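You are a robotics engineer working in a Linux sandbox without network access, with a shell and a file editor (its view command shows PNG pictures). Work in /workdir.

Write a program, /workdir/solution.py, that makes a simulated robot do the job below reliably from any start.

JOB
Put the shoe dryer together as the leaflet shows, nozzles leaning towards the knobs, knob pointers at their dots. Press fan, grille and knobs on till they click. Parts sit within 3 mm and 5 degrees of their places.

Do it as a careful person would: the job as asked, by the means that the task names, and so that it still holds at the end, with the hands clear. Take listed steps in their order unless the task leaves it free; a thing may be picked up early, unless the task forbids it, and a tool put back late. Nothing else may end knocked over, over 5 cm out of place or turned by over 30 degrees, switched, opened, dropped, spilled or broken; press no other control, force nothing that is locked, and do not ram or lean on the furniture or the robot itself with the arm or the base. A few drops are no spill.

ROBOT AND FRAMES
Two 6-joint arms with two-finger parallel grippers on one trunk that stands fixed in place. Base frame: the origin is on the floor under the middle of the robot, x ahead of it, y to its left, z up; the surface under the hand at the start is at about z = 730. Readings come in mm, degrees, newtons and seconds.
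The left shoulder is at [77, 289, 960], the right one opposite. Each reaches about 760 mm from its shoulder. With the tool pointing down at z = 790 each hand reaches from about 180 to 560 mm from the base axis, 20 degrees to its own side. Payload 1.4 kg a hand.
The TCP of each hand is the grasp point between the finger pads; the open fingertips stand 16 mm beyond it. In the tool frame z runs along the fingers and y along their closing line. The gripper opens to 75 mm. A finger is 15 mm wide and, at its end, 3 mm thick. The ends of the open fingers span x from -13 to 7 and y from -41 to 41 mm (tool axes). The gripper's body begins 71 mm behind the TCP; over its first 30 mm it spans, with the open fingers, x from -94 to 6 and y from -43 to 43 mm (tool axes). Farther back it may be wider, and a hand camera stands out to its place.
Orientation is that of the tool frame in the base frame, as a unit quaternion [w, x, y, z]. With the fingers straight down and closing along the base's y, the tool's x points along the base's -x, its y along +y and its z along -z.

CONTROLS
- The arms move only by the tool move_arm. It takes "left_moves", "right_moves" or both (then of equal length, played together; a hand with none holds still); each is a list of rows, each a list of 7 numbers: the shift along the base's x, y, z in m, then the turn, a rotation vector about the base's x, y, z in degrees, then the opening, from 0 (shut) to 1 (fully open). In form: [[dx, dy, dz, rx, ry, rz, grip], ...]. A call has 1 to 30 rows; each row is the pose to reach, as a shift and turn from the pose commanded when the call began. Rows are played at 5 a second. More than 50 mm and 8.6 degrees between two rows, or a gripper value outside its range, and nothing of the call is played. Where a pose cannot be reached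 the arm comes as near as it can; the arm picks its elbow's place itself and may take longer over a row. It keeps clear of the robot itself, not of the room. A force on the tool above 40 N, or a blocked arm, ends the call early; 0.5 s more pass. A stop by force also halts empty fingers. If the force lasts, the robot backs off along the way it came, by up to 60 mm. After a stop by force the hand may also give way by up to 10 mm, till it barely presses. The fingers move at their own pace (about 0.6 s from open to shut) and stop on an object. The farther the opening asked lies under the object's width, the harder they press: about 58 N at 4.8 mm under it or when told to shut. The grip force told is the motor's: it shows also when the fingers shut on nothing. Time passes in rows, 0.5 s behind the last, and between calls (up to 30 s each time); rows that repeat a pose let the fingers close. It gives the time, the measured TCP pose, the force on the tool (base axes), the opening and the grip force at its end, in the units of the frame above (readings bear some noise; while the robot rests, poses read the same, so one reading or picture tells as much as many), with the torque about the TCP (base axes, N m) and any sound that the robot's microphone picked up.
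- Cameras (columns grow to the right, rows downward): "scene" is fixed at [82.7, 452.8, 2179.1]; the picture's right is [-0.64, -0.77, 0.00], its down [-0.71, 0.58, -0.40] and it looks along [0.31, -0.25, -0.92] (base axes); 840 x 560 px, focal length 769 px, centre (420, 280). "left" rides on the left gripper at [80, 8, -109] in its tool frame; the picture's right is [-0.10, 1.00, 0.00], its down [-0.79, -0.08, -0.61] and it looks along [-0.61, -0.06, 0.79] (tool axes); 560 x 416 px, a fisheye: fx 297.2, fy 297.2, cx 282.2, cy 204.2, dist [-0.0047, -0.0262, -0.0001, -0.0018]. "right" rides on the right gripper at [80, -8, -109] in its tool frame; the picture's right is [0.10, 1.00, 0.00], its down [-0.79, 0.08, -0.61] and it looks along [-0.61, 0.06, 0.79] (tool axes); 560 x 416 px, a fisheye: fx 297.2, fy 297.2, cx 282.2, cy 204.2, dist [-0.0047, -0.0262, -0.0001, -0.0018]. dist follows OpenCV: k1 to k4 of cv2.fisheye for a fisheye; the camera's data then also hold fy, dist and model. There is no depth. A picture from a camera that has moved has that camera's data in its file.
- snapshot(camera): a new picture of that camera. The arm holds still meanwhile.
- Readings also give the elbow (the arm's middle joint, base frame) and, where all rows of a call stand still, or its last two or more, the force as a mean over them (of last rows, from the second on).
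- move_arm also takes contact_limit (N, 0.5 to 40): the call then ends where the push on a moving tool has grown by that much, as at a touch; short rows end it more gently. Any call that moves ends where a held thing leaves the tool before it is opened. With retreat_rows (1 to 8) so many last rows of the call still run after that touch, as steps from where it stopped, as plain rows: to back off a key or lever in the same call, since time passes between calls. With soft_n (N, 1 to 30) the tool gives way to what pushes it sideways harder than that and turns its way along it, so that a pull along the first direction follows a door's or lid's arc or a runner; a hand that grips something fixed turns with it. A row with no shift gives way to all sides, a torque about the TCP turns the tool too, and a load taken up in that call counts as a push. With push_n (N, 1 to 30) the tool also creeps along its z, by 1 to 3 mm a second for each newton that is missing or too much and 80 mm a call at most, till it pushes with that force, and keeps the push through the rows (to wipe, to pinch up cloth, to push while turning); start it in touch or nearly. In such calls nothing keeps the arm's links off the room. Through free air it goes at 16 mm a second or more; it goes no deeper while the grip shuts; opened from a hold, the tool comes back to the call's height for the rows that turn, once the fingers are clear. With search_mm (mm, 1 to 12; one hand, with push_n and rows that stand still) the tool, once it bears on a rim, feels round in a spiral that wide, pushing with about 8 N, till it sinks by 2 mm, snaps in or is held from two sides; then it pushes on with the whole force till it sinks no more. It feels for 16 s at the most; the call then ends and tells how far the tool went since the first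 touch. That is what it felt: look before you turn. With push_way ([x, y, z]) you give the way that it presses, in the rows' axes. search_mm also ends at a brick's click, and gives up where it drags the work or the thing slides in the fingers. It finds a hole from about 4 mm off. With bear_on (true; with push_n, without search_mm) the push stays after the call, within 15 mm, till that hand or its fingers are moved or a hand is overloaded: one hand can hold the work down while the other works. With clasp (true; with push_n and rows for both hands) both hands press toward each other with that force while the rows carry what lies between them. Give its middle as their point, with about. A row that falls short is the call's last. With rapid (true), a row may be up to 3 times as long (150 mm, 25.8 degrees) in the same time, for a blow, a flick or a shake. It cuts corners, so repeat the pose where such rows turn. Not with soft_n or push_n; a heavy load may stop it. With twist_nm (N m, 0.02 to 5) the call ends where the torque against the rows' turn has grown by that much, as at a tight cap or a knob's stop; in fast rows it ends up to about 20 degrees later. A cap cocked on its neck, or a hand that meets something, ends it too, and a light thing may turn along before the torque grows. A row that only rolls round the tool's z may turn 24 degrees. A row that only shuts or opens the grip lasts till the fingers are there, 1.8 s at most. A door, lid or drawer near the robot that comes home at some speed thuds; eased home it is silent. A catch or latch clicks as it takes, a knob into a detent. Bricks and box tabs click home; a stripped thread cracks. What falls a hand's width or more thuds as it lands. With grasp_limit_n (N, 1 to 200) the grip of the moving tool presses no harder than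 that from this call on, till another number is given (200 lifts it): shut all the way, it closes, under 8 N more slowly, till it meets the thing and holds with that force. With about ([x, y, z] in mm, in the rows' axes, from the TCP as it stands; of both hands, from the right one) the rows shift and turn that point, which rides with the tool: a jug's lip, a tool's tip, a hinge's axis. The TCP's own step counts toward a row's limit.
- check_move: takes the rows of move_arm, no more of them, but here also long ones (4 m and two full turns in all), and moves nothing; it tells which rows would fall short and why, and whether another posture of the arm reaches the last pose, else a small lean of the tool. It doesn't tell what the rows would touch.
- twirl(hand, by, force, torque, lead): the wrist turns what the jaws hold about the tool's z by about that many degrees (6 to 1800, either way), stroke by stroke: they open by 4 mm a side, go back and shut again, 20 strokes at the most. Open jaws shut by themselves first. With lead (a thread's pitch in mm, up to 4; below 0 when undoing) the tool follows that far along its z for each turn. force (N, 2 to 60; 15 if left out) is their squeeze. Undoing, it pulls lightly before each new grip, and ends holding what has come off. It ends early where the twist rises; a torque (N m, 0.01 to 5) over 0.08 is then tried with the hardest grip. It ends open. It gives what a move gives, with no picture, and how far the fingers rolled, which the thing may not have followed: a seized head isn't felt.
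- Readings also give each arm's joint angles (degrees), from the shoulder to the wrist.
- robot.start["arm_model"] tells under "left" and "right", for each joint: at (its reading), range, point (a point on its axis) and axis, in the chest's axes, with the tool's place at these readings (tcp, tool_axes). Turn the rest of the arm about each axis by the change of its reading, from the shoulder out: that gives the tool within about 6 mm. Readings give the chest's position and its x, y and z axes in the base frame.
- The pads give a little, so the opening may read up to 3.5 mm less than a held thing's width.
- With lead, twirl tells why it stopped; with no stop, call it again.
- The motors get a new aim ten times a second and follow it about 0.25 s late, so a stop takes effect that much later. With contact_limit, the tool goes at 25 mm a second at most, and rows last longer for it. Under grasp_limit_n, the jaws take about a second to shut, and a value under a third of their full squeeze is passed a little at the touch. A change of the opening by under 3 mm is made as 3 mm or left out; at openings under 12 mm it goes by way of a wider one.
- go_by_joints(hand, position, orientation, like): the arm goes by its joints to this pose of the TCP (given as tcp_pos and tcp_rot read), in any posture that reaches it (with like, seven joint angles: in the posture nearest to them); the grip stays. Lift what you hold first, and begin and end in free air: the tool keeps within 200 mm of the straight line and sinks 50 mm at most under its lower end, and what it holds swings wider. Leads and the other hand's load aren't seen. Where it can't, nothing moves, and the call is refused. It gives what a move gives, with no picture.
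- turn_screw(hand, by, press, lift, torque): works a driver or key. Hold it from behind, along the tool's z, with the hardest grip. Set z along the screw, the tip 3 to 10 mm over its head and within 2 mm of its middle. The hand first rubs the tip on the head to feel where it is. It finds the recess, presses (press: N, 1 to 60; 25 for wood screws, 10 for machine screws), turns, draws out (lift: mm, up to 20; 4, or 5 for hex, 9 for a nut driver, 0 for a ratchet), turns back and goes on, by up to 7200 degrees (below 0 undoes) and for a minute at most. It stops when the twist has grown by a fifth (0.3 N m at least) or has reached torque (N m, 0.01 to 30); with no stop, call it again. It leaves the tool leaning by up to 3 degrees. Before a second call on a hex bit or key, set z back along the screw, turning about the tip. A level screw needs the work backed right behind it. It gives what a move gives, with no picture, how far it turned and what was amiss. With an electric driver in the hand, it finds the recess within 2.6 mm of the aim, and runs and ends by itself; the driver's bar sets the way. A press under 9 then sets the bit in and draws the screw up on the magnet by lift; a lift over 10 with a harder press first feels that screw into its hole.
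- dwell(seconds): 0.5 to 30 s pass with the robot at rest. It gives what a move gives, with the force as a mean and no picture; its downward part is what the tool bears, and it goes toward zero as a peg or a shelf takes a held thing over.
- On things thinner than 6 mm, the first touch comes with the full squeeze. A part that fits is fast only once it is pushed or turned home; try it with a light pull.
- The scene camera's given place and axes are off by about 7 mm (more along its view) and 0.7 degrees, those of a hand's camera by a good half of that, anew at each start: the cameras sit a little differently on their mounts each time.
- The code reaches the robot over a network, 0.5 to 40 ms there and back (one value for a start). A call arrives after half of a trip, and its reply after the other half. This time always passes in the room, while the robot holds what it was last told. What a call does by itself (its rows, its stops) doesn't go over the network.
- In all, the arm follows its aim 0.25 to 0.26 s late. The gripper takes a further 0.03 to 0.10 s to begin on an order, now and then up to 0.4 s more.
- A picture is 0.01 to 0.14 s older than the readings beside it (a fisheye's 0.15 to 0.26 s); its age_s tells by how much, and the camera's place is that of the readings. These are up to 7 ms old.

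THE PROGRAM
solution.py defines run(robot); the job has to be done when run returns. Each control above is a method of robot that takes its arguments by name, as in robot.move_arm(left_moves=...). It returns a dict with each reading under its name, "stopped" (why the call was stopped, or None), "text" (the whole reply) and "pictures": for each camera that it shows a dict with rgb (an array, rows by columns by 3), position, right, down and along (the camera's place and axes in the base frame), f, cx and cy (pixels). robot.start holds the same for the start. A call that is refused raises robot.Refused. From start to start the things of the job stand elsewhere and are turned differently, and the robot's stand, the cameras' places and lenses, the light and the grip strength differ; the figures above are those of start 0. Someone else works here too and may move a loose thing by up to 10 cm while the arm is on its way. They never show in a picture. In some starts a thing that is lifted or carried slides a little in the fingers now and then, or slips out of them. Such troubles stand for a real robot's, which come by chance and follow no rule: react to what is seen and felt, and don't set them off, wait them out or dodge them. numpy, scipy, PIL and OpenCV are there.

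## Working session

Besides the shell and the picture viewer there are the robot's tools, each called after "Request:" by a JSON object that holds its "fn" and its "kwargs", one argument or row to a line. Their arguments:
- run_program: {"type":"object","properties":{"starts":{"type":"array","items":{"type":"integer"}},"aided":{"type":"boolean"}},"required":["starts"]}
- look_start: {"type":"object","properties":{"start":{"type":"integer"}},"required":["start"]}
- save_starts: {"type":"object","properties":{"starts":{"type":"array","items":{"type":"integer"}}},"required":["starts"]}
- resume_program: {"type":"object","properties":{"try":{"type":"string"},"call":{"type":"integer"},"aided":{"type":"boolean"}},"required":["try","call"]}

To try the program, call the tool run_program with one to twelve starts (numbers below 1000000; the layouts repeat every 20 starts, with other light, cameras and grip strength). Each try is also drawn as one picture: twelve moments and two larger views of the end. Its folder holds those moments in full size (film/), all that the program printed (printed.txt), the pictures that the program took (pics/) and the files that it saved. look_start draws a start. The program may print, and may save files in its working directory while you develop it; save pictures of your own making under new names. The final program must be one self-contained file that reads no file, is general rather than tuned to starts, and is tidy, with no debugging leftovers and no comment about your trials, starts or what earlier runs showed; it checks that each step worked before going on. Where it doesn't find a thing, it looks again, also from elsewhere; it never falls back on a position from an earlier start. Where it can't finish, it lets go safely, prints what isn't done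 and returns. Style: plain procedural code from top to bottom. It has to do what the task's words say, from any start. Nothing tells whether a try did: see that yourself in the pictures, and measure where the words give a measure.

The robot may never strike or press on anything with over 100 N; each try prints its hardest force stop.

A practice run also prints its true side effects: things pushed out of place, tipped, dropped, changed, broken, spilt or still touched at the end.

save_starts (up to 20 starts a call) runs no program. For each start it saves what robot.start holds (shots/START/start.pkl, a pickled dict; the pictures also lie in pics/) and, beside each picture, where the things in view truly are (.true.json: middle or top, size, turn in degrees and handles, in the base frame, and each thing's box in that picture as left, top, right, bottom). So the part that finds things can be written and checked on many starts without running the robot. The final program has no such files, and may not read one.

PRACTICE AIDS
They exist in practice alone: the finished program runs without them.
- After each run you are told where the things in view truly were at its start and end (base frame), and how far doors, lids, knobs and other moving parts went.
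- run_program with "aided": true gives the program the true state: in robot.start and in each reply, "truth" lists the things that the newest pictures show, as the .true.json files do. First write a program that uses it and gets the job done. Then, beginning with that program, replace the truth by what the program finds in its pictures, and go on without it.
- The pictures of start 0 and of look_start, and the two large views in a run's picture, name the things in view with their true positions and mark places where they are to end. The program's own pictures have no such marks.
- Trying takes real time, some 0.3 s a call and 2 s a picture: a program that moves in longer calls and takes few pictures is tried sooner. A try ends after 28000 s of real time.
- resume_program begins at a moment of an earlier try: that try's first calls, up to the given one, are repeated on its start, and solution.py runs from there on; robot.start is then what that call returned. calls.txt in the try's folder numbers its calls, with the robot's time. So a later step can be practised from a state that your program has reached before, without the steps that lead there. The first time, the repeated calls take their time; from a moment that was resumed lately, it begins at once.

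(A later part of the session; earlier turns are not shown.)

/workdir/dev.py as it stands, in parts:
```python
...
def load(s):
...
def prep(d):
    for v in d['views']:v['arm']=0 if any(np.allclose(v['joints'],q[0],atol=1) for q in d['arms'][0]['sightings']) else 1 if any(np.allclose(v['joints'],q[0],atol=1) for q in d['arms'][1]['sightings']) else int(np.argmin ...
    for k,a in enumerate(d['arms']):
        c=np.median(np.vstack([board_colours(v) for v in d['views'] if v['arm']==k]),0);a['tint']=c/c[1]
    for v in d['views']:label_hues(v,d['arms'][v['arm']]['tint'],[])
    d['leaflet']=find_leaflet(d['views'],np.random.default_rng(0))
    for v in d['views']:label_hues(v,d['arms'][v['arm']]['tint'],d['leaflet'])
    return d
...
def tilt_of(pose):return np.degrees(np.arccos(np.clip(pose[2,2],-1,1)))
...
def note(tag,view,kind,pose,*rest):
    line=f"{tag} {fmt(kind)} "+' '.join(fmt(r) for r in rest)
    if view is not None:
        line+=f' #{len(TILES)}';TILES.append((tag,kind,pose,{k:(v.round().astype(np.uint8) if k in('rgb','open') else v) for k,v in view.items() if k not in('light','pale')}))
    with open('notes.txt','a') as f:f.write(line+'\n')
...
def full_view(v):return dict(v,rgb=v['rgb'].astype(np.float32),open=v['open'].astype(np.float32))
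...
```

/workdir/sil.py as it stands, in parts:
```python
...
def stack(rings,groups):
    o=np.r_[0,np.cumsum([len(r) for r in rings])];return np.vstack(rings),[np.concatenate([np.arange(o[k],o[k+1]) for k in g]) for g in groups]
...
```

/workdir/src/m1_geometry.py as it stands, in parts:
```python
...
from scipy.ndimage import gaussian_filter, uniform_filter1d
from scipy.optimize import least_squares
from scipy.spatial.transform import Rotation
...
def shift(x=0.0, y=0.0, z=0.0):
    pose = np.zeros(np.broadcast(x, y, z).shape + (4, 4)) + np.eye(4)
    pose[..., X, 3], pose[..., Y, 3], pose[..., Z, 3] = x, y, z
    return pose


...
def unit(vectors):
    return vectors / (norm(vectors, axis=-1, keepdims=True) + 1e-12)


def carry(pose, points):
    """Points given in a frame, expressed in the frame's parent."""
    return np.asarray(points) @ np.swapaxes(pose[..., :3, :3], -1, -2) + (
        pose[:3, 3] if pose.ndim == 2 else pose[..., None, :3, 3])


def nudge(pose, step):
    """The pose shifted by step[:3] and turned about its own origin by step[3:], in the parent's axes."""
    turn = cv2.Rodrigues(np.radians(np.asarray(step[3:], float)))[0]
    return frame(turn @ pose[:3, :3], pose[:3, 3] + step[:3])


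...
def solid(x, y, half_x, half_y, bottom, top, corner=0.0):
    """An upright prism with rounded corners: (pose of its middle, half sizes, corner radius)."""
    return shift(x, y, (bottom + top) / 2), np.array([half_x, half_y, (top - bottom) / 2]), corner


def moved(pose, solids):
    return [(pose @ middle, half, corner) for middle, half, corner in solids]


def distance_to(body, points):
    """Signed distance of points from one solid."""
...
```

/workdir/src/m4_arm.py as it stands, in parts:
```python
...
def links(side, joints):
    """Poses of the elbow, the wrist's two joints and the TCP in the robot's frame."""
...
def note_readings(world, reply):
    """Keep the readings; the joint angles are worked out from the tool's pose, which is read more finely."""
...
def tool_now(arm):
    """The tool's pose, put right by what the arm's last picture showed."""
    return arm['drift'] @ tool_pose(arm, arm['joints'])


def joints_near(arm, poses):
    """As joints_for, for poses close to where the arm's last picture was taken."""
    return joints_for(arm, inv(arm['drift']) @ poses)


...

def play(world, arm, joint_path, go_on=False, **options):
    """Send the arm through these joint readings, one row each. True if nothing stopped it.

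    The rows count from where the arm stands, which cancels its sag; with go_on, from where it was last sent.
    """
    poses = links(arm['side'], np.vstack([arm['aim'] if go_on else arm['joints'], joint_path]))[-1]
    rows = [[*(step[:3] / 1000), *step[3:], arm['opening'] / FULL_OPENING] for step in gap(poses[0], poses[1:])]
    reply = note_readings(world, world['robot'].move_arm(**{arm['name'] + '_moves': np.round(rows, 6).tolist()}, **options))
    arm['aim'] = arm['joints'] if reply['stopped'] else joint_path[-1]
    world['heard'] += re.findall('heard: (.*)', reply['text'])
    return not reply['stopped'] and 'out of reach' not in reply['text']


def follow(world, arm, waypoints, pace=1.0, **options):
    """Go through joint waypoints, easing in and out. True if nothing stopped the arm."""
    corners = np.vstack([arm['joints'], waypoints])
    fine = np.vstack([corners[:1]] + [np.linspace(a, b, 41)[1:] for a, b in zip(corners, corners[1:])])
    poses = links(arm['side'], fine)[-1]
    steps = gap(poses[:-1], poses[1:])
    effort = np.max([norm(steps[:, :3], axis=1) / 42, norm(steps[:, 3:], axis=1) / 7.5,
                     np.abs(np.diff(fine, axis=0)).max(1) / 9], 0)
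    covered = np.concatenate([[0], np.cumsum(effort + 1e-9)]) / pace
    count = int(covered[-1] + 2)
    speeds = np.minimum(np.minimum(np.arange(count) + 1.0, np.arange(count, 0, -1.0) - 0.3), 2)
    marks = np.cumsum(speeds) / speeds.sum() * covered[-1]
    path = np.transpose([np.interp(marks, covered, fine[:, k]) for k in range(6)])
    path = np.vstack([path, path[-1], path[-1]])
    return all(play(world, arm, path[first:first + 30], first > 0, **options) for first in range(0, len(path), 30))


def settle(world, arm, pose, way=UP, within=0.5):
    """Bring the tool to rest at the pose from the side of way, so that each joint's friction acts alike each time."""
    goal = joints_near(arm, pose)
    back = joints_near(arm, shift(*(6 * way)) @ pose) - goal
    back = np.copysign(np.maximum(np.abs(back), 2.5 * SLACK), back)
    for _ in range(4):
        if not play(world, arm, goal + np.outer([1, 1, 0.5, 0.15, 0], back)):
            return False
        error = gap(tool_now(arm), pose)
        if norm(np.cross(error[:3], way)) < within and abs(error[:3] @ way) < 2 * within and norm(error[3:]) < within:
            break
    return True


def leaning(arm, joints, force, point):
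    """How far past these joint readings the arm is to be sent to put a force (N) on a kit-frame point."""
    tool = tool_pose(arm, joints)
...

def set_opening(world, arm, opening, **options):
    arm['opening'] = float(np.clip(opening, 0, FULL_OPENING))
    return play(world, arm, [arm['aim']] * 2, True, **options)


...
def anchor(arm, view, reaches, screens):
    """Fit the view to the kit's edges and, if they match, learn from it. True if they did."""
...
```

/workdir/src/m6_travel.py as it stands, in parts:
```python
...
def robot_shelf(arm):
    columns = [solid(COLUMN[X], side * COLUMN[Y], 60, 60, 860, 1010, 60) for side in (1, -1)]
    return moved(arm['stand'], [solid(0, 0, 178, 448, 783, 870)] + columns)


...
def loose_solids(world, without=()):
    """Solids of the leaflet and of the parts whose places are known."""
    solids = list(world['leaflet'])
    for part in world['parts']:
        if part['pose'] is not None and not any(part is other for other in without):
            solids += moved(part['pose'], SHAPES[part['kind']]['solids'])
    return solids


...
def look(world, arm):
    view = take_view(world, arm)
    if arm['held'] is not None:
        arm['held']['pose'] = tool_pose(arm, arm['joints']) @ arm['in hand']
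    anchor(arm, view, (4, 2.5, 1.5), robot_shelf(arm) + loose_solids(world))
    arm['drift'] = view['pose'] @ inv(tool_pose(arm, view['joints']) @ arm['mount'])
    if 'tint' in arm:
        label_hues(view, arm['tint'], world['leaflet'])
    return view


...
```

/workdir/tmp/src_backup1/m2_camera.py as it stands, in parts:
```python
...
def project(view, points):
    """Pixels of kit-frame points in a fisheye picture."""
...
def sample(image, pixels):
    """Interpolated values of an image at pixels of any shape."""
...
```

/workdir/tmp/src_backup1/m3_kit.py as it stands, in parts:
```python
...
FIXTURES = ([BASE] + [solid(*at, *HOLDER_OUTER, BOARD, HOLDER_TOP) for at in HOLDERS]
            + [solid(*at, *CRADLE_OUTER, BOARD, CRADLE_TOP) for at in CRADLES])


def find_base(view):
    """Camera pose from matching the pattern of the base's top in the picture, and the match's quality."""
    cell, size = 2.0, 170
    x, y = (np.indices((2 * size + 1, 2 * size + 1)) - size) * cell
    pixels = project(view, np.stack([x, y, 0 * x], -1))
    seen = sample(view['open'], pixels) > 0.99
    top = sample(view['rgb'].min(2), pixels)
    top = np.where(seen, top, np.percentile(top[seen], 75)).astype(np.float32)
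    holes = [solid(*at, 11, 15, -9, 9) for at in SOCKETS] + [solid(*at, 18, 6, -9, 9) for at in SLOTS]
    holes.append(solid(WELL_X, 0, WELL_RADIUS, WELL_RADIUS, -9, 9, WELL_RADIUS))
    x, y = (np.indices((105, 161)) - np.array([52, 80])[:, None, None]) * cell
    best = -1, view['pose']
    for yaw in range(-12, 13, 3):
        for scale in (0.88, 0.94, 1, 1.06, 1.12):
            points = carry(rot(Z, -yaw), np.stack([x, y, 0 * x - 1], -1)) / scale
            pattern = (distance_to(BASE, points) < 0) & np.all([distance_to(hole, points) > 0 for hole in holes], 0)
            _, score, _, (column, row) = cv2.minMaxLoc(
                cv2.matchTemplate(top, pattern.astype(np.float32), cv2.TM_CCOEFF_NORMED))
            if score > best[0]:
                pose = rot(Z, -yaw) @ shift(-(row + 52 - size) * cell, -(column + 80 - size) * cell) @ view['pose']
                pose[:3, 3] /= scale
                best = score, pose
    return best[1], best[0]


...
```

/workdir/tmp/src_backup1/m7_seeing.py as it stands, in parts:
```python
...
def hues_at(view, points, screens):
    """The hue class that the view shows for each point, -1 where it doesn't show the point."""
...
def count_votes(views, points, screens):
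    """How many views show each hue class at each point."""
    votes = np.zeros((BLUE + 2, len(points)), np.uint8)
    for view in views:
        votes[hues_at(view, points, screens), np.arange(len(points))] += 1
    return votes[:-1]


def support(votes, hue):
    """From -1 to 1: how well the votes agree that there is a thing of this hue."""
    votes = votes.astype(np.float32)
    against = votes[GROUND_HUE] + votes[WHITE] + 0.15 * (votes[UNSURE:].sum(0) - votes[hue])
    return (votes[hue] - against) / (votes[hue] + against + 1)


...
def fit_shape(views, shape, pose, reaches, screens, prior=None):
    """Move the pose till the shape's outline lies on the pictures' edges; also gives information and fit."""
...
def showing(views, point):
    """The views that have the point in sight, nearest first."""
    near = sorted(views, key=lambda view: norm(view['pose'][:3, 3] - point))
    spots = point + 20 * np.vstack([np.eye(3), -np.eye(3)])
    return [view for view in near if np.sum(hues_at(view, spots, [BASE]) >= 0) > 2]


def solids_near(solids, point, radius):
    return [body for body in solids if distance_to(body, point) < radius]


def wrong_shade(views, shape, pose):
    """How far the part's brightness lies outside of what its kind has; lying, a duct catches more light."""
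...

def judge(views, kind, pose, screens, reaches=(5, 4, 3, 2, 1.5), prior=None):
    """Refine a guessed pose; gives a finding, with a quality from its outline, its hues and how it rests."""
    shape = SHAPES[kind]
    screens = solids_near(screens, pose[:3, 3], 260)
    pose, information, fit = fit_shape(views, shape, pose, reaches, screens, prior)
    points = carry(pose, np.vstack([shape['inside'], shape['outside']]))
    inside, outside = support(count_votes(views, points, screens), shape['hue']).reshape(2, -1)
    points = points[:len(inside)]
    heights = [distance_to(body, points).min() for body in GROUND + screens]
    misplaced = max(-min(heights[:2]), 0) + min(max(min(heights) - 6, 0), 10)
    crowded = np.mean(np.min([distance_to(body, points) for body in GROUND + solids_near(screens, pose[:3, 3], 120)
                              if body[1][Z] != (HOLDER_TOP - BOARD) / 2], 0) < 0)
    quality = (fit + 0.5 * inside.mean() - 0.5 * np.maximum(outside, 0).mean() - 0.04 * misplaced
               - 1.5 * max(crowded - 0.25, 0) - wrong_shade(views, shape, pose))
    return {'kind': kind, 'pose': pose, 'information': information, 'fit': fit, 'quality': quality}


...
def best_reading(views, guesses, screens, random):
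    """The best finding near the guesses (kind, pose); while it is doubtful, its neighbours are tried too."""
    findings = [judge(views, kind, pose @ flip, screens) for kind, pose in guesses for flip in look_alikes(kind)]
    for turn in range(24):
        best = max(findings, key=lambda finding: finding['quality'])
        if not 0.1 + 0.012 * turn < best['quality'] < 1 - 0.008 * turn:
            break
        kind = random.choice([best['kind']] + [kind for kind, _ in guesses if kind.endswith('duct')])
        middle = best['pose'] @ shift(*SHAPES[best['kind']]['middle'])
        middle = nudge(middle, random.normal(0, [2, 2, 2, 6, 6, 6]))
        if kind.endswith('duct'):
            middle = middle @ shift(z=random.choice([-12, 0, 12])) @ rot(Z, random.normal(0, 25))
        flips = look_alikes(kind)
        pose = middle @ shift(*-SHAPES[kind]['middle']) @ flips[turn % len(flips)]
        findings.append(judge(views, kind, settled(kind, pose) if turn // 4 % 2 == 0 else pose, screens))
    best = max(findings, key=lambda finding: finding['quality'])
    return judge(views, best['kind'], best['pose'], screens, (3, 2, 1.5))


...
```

View /workdir/tmp/v.png

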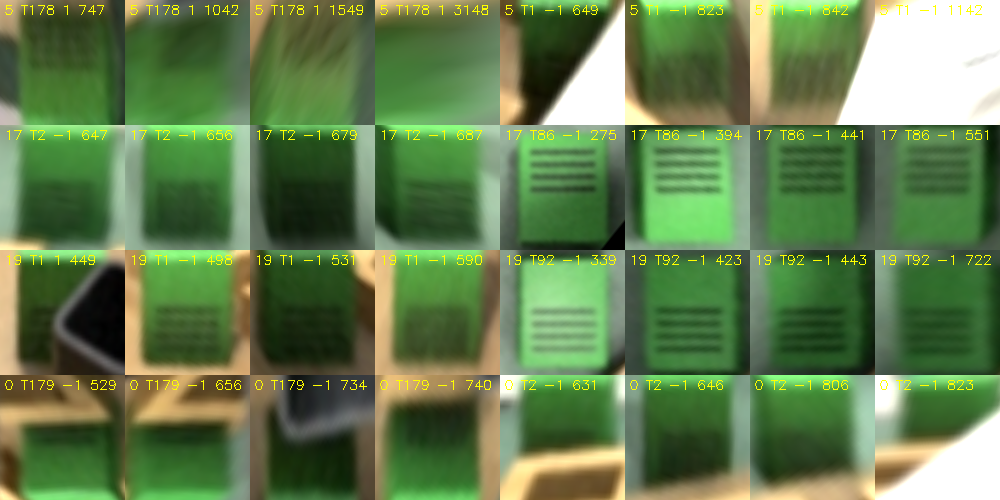

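```bash
cd /workdir; cp -r src tmp/src_backup2; cd src; for k in 1 2 3 4 5 6 7 8 9; do f=$(ls m${k}_*); mv $f m0${f#m}; done; cd ..
python3 - <<'E'
import re
def sub(f,a,b):
    s=open(f).read();assert s.count(a)==1,(f,a,s.count(a));open(f,'w').write(s.replace(a,b))
f='src/m01_geometry.py'
sub(f,"from scipy.optimize import least_squares","from scipy.optimize import least_squares, linear_sum_assignment")
f='src/m03_kit.py'
sub(f,'''            + [solid(*at, *CRADLE_OUTER, BOARD, CRADLE_TOP) for at in CRADLES])
''','''            + [solid(*at, *CRADLE_OUTER, BOARD, CRADLE_TOP) for at in CRADLES])
HOLES = ([solid(*at, 11, 15, -30, 9) for at in SOCKETS] + [solid(*at, 18, 6, -30, 9) for at in SLOTS]
         + [solid(WELL_X, 0, WELL_RADIUS, WELL_RADIUS, -45, 9, WELL_RADIUS)])
WELL_WALLS = [body for turn in range(0, 360, 45)
              for body in moved(shift(WELL_X) @ rot(Z, turn), [solid(WELL_RADIUS + 20, 0, 20, 30, BOARD, 0)])]


def around(solids, point):
    """The solids as they matter for a part at this point: in the well, its walls stand for the base."""
    if np.hypot(point[X] - WELL_X, point[Y]) > 20:
        return solids
    return [body for body in solids if body is not BASE] + WELL_WALLS
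''')
sub(f,'''    holes = [solid(*at, 11, 15, -9, 9) for at in SOCKETS] + [solid(*at, 18, 6, -9, 9) for at in SLOTS]
    holes.append(solid(WELL_X, 0, WELL_RADIUS, WELL_RADIUS, -9, 9, WELL_RADIUS))
''','')
sub(f,"for hole in holes]","for hole in HOLES]")
f='src/m04_arm.py'
sub(f,'''    poses = links(arm['side'], np.vstack([arm['aim'] if go_on else arm['joints'], joint_path]))[-1]
    rows = [[*(step[:3] / 1000), *step[3:], arm['opening'] / FULL_OPENING] for step in gap(poses[0], poses[1:])]
    reply = note_readings(world, world['robot'].move_arm(**{arm['name'] + '_moves': np.round(rows, 6).tolist()}, **options))
''','''    if not np.isfinite(joint_path).all():
        return False
    poses = links(arm['side'], np.vstack([arm['aim'] if go_on else arm['joints'], joint_path]))[-1]
    rows = [[*(step[:3] / 1000), *step[3:], arm['opening'] / FULL_OPENING] for step in gap(poses[0], poses[1:])]
    try:
        reply = note_readings(world, world['robot'].move_arm(**{arm['name'] + '_moves': np.round(rows, 6).tolist()}))
    except world['robot'].Refused as refusal:
        print('A move was refused:', refusal)
        return False
    note('STOP', None, arm['name'], None, reply['stopped'], tool_now(arm)[:3, 3], arm['force'], [l for l in reply['text'].split('\\n') if 'reach' in l][:1]) if reply['stopped'] or 'out of reach' in reply['text'] else 0  # DBG
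''')
sub(f,"def play(world, arm, joint_path, go_on=False, **options):","def play(world, arm, joint_path, go_on=False):")
sub(f,"def follow(world, arm, waypoints, pace=1.0, **options):","def follow(world, arm, waypoints, pace=1.0):")
sub(f,"first > 0, **options)","first > 0)")
sub(f,'''def set_opening(world, arm, opening, **options):
    arm['opening'] = float(np.clip(opening, 0, FULL_OPENING))
    return play(world, arm, [arm['aim']] * 2, True, **options)''','''def set_opening(world, arm, opening):
    arm['opening'] = float(np.clip(opening, 0, FULL_OPENING))
    return play(world, arm, [arm['aim']] * 2, True)''')
sub(f,'''            break
    return True


def leaning''','''            break
    arm['aim'] = arm['joints'] - SLACK * np.sign(back)
    return True


def straight(world, arm, pose, step=10.0):
    """Move the tool along a straight line, so many mm a row. True if nothing stopped it."""
    start = tool_now(arm)
    way = gap(start, pose)
    count = min(int(max(norm(way[:3]) / step, norm(way[3:]) / 3)) + 1, 29)
    shares = np.append(np.arange(1, count + 1) / count, 1)
    return play(world, arm, joints_near(arm, np.array([nudge(start, way * share) for share in shares])))


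def leaning''')
f='src/m06_travel.py'
sub(f,"        if part['pose'] is not None and not any(part is other for other in without):","        if not any(part is other for other in without):")
sub(f,'''    anchor(arm, view, (4, 2.5, 1.5), robot_shelf(arm) + loose_solids(world))
''','''    view['anchored'] = anchor(arm, view, (4, 2.5, 1.5), robot_shelf(arm) + loose_solids(world))
    view['arm'] = arm
''')
f='src/m07_seeing.py'
sub(f,'''def judge(views, kind, pose, screens, reaches=(5, 4, 3, 2, 1.5), prior=None):
    """Refine a guessed pose; gives a finding, with a quality from its outline, its hues and how it rests."""
    shape = SHAPES[kind]
    screens = solids_near(screens, pose[:3, 3], 260)
    pose, information, fit = fit_shape(views, shape, pose, reaches, screens, prior)
    points = carry(pose, np.vstack([shape['inside'], shape['outside']]))
    inside, outside = support(count_votes(views, points, screens), shape['hue']).reshape(2, -1)
    points = points[:len(inside)]
    heights = [distance_to(body, points).min() for body in GROUND + screens]
    misplaced = max(-min(heights[:2]), 0) + min(max(min(heights) - 6, 0), 10)
    crowded = np.mean(np.min([distance_to(body, points) for body in GROUND + solids_near(screens, pose[:3, 3], 120)
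                              if body[1][Z] != (HOLDER_TOP - BOARD) / 2], 0) < 0)
    quality = (fit + 0.5 * inside.mean() - 0.5 * np.maximum(outside, 0).mean() - 0.04 * misplaced
               - 1.5 * max(crowded - 0.25, 0) - wrong_shade(views, shape, pose))
    return {'kind': kind, 'pose': pose, 'information': information, 'fit': fit, 'quality': quality}
''','''def match(views, kind, pose, screens, reaches=(5, 4, 3, 2, 1.5), prior=None):
    """Refine a guessed pose; gives a finding, with a quality from its outline and its hues."""
    shape = SHAPES[kind]
    screens = around(solids_near(screens, pose[:3, 3], 260), pose[:3, 3])
    pose, information, fit = fit_shape(views, shape, pose, reaches, screens, prior)
    points = carry(pose, np.vstack([shape['inside'], shape['outside']]))
    inside, outside = support(count_votes(views, points, screens), shape['hue']).reshape(2, -1)
    quality = fit + 0.5 * inside.mean() - 0.5 * np.maximum(outside, 0).mean()
    return {'kind': kind, 'pose': pose, 'information': information, 'fit': fit, 'quality': quality}


def judge(views, kind, pose, screens, reaches=(5, 4, 3, 2, 1.5)):
    """As match, with the quality lessened if the part has the wrong shade, floats or sticks in something."""
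    finding, shape = match(views, kind, pose, screens, reaches), SHAPES[kind]
    points = carry(finding['pose'], shape['inside'])
    near = GROUND + solids_near(screens, points[0], 180)
    heights = [distance_to(body, points).min() for body in near]
    misplaced = max(-min(heights[:2]), 0) + min(max(min(heights) - 6, 0), 10)
    within = np.any([distance_to(body, points) < 0 for body in near if body[1][Z] != (HOLDER_TOP - BOARD) / 2], 0)
    crowded = np.mean(within & np.all([distance_to(hole, points) > 0 for hole in HOLES], 0))
    finding['quality'] -= 0.04 * misplaced + 1.5 * max(crowded - 0.25, 0) + wrong_shade(views, shape, finding['pose'])
    return finding


def best_of(findings):
    return max(findings, key=lambda finding: finding['quality'])


def pointer_turn(views, kind, pose):
    """By how much the white pointer on a knob is turned from the pose's x axis; None if no view shows it."""
    angles, along, across = np.arange(-180, 180, 1.0), np.arange(2.0, 9.5), np.arange(-3.5, 3.6, 0.25)
    strip = np.stack(np.broadcast_arrays(along[:, None], across, KNOB_OUTLINE[1][1]), -1).reshape(-1, 3)
    points = carry(pose @ rot(Z, angles), strip).reshape(len(angles), len(along), len(across), 3)
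    total, weights = np.zeros(len(angles)), 0
    for view in views:
        eye = carry(inv(pose), view['pose'][:3, 3]) - strip[0]
        if unit(eye)[Z] < 0.3:
            continue
        pixels = project(view, points)
        white = uniform_filter1d(np.log(sample(view['rgb'].min(2), pixels) + 8), 7, axis=2)
        own = sample((view['hues'] == SHAPES[kind]['hue']).astype(np.float32), pixels)
        bar = (white[..., 9:-9] - (white[..., :-18] + white[..., 18:]) / 2) * (own[..., :-18] * own[..., 18:]).mean(1, keepdims=True) ** 0.25
        shows = np.minimum(bar, 1.3 * np.median(bar, 1, keepdims=True)).mean(1).max(1)
        if shows.max() > 0.15:
            weight = unit(eye)[Z] / norm(eye) ** 3
            total, weights = total + weight * shows, weights + weight
    if not weights:
        return None
    best = angles[total.argmax()]
    peak = np.maximum(total - 0.75 * total.max(), 0) * (np.abs((angles - best + 180) % 360 - 180) < 30)
    return np.degrees(np.angle(peak @ np.exp(1j * np.radians(angles))))


def vents_are_low(views, pose):
    """Whether a cartridge's dark vents lie towards the bottom of this pose; standing, it is taken to be upright."""
    if abs(pose[Z, Z]) > 0.8:
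        return pose[Z, Z] > 0
    x, z = np.meshgrid([-15.5, -8, 0, 8, 15.5], np.r_[6:20, 25:39])
    lead = 0
    for view in views:
        eye = carry(inv(pose), view['pose'][:3, 3])
        points = carry(pose, np.stack([x, 0 * x + np.copysign(6, eye[Y]), z], -1))
        if np.mean(hues_at(view, points.reshape(-1, 3), [BASE]) == GREEN) > 0.7:
            darkness = np.log(sample(view['rgb'][..., 1], project(view, points)) + 8) @ [3, -2, -2, -2, 3]
            lead += (darkness[:14].mean() - darkness[14:].mean()) * abs(eye[Y]) / norm(eye) ** 2
    return lead >= 0


def read_marks(views, part):
    """Turn a part's pose to agree with its pointer or its vents."""
    if part['kind'] == 'cartridge' and not vents_are_low(views, part['pose']):
        part['pose'] = part['pose'] @ shift(z=44) @ rot(Y, 180)
    if part['kind'].endswith('knob'):
        turn = pointer_turn(views, part['kind'], part['pose'])
        part['pose'], part['pointer seen'] = part['pose'] @ rot(Z, turn or 0), turn is not None
    return part
''')
s=open(f).read()
s=s.replace("best = max(findings, key=lambda finding: finding['quality'])","best = best_of(findings)")
s=s.replace("    return judge(views, best['kind'], best['pose'], screens, (3, 2, 1.5))","    return read_marks(views, judge(views, best['kind'], best['pose'], screens, (3, 2, 1.5)))")
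open(f,'w').write(s)
E
cat > t29.py <<'E'
from dev import *
T=pickle.load(open('runs/020_start5/tiles.pkl','rb'))
for tag,kind,pose,v in T:
    if 'knob' in kind:
        t=time.time();a=pointer_turn([full_view(v)],kind,pose);p=pose@rot(Z,a or 0);print(tag,kind,a,np.degrees(np.arctan2(p[1,0],p[0,0])).round(1),round(time.time()-t,2))
for s in range(20):
    d=prep(load(s));F,leaf=pickle.load(open(f'tmp/found{s}.pkl','rb'));txt=f'{s}'
    for k in ('heat knob','timer knob','cartridge'):
        for f in [f for f in F if f['kind']==k][:COUNTS.get(k,1)]:
            near=showing(d['views'],f['pose'][:3,3])[:9];p0=f['pose'];read_marks(near,f);p=f['pose']
            if k=='cartridge':
                if abs(p[2,2])<.8:txt+=f' cart T{tilt_of(p0):.0f} flipped {not np.allclose(p,p0)}'
                continue
            t=[t for t in d['truth'] if t['name']==k]
            txt+=f" {k[0]} T{tilt_of(p):.0f} seen {f['pointer seen']} {(np.degrees(np.arctan2(p[1,0],p[0,0]))-90-(t[0]['yaw'] if t else np.nan)+180)%360-180:.0f}"
    print(txt,flush=True)
E
python3 t29.py; ls runs/020_start5; head -c 1500 shots/3/pics/000_scene.true.json
```

```text
check heat knob -157.69471956193908 -113.4 0.02
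load heat knob -157.60271086694198 -113.7 0.02
load heat knob -157.09373938659243 -157.3 0.02
load heat knob -157.17427100123075 -157.1 0.02
check timer knob -152.4254776190468 -28.7 0.02
load timer knob -150.68585096954052 -27.2 0.02
load timer knob -151.68844617095738 -151.3 0.02
load timer knob -151.13661653676866 -151.3 0.02
0 h T2 seen True -1 t T1 seen True -0
1 h T1 seen True 1 t T1 seen True 0
2 h T1 seen True 3 t T0 seen True 1
3 h T0 seen True -2 t T91 seen True 89
4 h T87 seen False -94 t T3 seen True 1
5 h T1 seen True -0 t T1 seen True -2
6 h T1 seen True -1 t T0 seen True 1
7 h T2 seen True -2 t T0 seen True -0
8 h T1 seen True -2 t T1 seen True -2
9 h T1 seen True -0 t T1 seen True -0
10 h T1 seen True -1 t T1 seen True -0
11 h T1 seen True -0 t T1 seen True -1
12 h T3 seen True -2 t T0 seen True -0
13 h T2 seen True 2 t T1 seen True 1
14 h T1 seen True -1 t T1 seen True 1
15 h T1 seen True -0 t T1 seen True 1
16 h T2 seen True 2 t T89 seen True 85
17 h T2 seen True 0 t T1 seen True -0 cart T86 flipped True
18 h T2 seen True -2 t T0 seen True -1
19 h T1 seen True 1 t T1 seen True 0 cart T92 flipped False
calls.txt
film
film.png
notes.txt
pics
printed.txt
search.pkl
solution.py
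texts.txt
tiles.pkl
{"time_s": 0.0, "things": [{"name": "long duct", "centre": [644.0, 387.0, 781.0], "size": [36.0, 28.0, 103.0], "yaw": -16.0, "tilt": 0, "foot_top_z": [730.0, 833.0], "box": [339, 186, 356, 223]}, {"name": "dryer nozzle", "centre": [543.0, -250.0, 784.0], "size": [40.0, 55.0, 86.0], "yaw": 90.0, "tilt": 0, "foot_top_z": [741.0, 827.0], "box": [527, 301, 552, 341]}, {"name": "long duct", "centre": [663.0, 309.0, 748.0], "size": [36.0, 28.0, 103.0], "yaw": 132.0, "tilt": 94, "foot_top_z": [730.0, 767.0], "box": [368, 205, 384, 235]}, {"name": "dryer nozzle", "centre": [618.0, -294.0, 784.0], "size": [40.0, 55.0, 86.0], "yaw": 4.0, "tilt": 0, "foot_top_z": [741.0, 827.0], "box": [556, 296, 585, 324]}, {"name": "dryer nozzle", "centre": [467.0, -218.0, 784.0], "size": [40.0, 55.0, 86.0], "yaw": 92.0, "tilt": 0, "foot_top_z": [741.0, 827.0], "box": [500, 316, 524, 358]}, {"name": "long duct", "centre": [492.0, 469.0, 748.0], "size": [36.0, 28.0, 103.0], "yaw": -100.0, "tilt": 90, "foot_top_z": [730.0, 766.0], "box": [275, 220, 307, 249]}, {"name": "dryer nozzle", "centre": [456.0, -293.0, 784.0], "size": [40.0, 55.0, 86.0], "yaw": 38.0, "tilt": 0, "foot_top_z": [741.0, 827.0], "box": [525, 337, 554, 371]}, {"name": "short duct", "centre": [444.0, 222.0, 780.0], "size": [36.0, 28.0, 78.0], "yaw": -171.0, "tilt": 0, "foot_top_z": [741.0, 819.0], "box": [345, 256, 361, 287]}, {"name": "charcoal cartridge", "centre": [458.0, 328.0, 763.0], "size": [12.0, 36.0, 44.0], "yaw": -15.0, "til
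```

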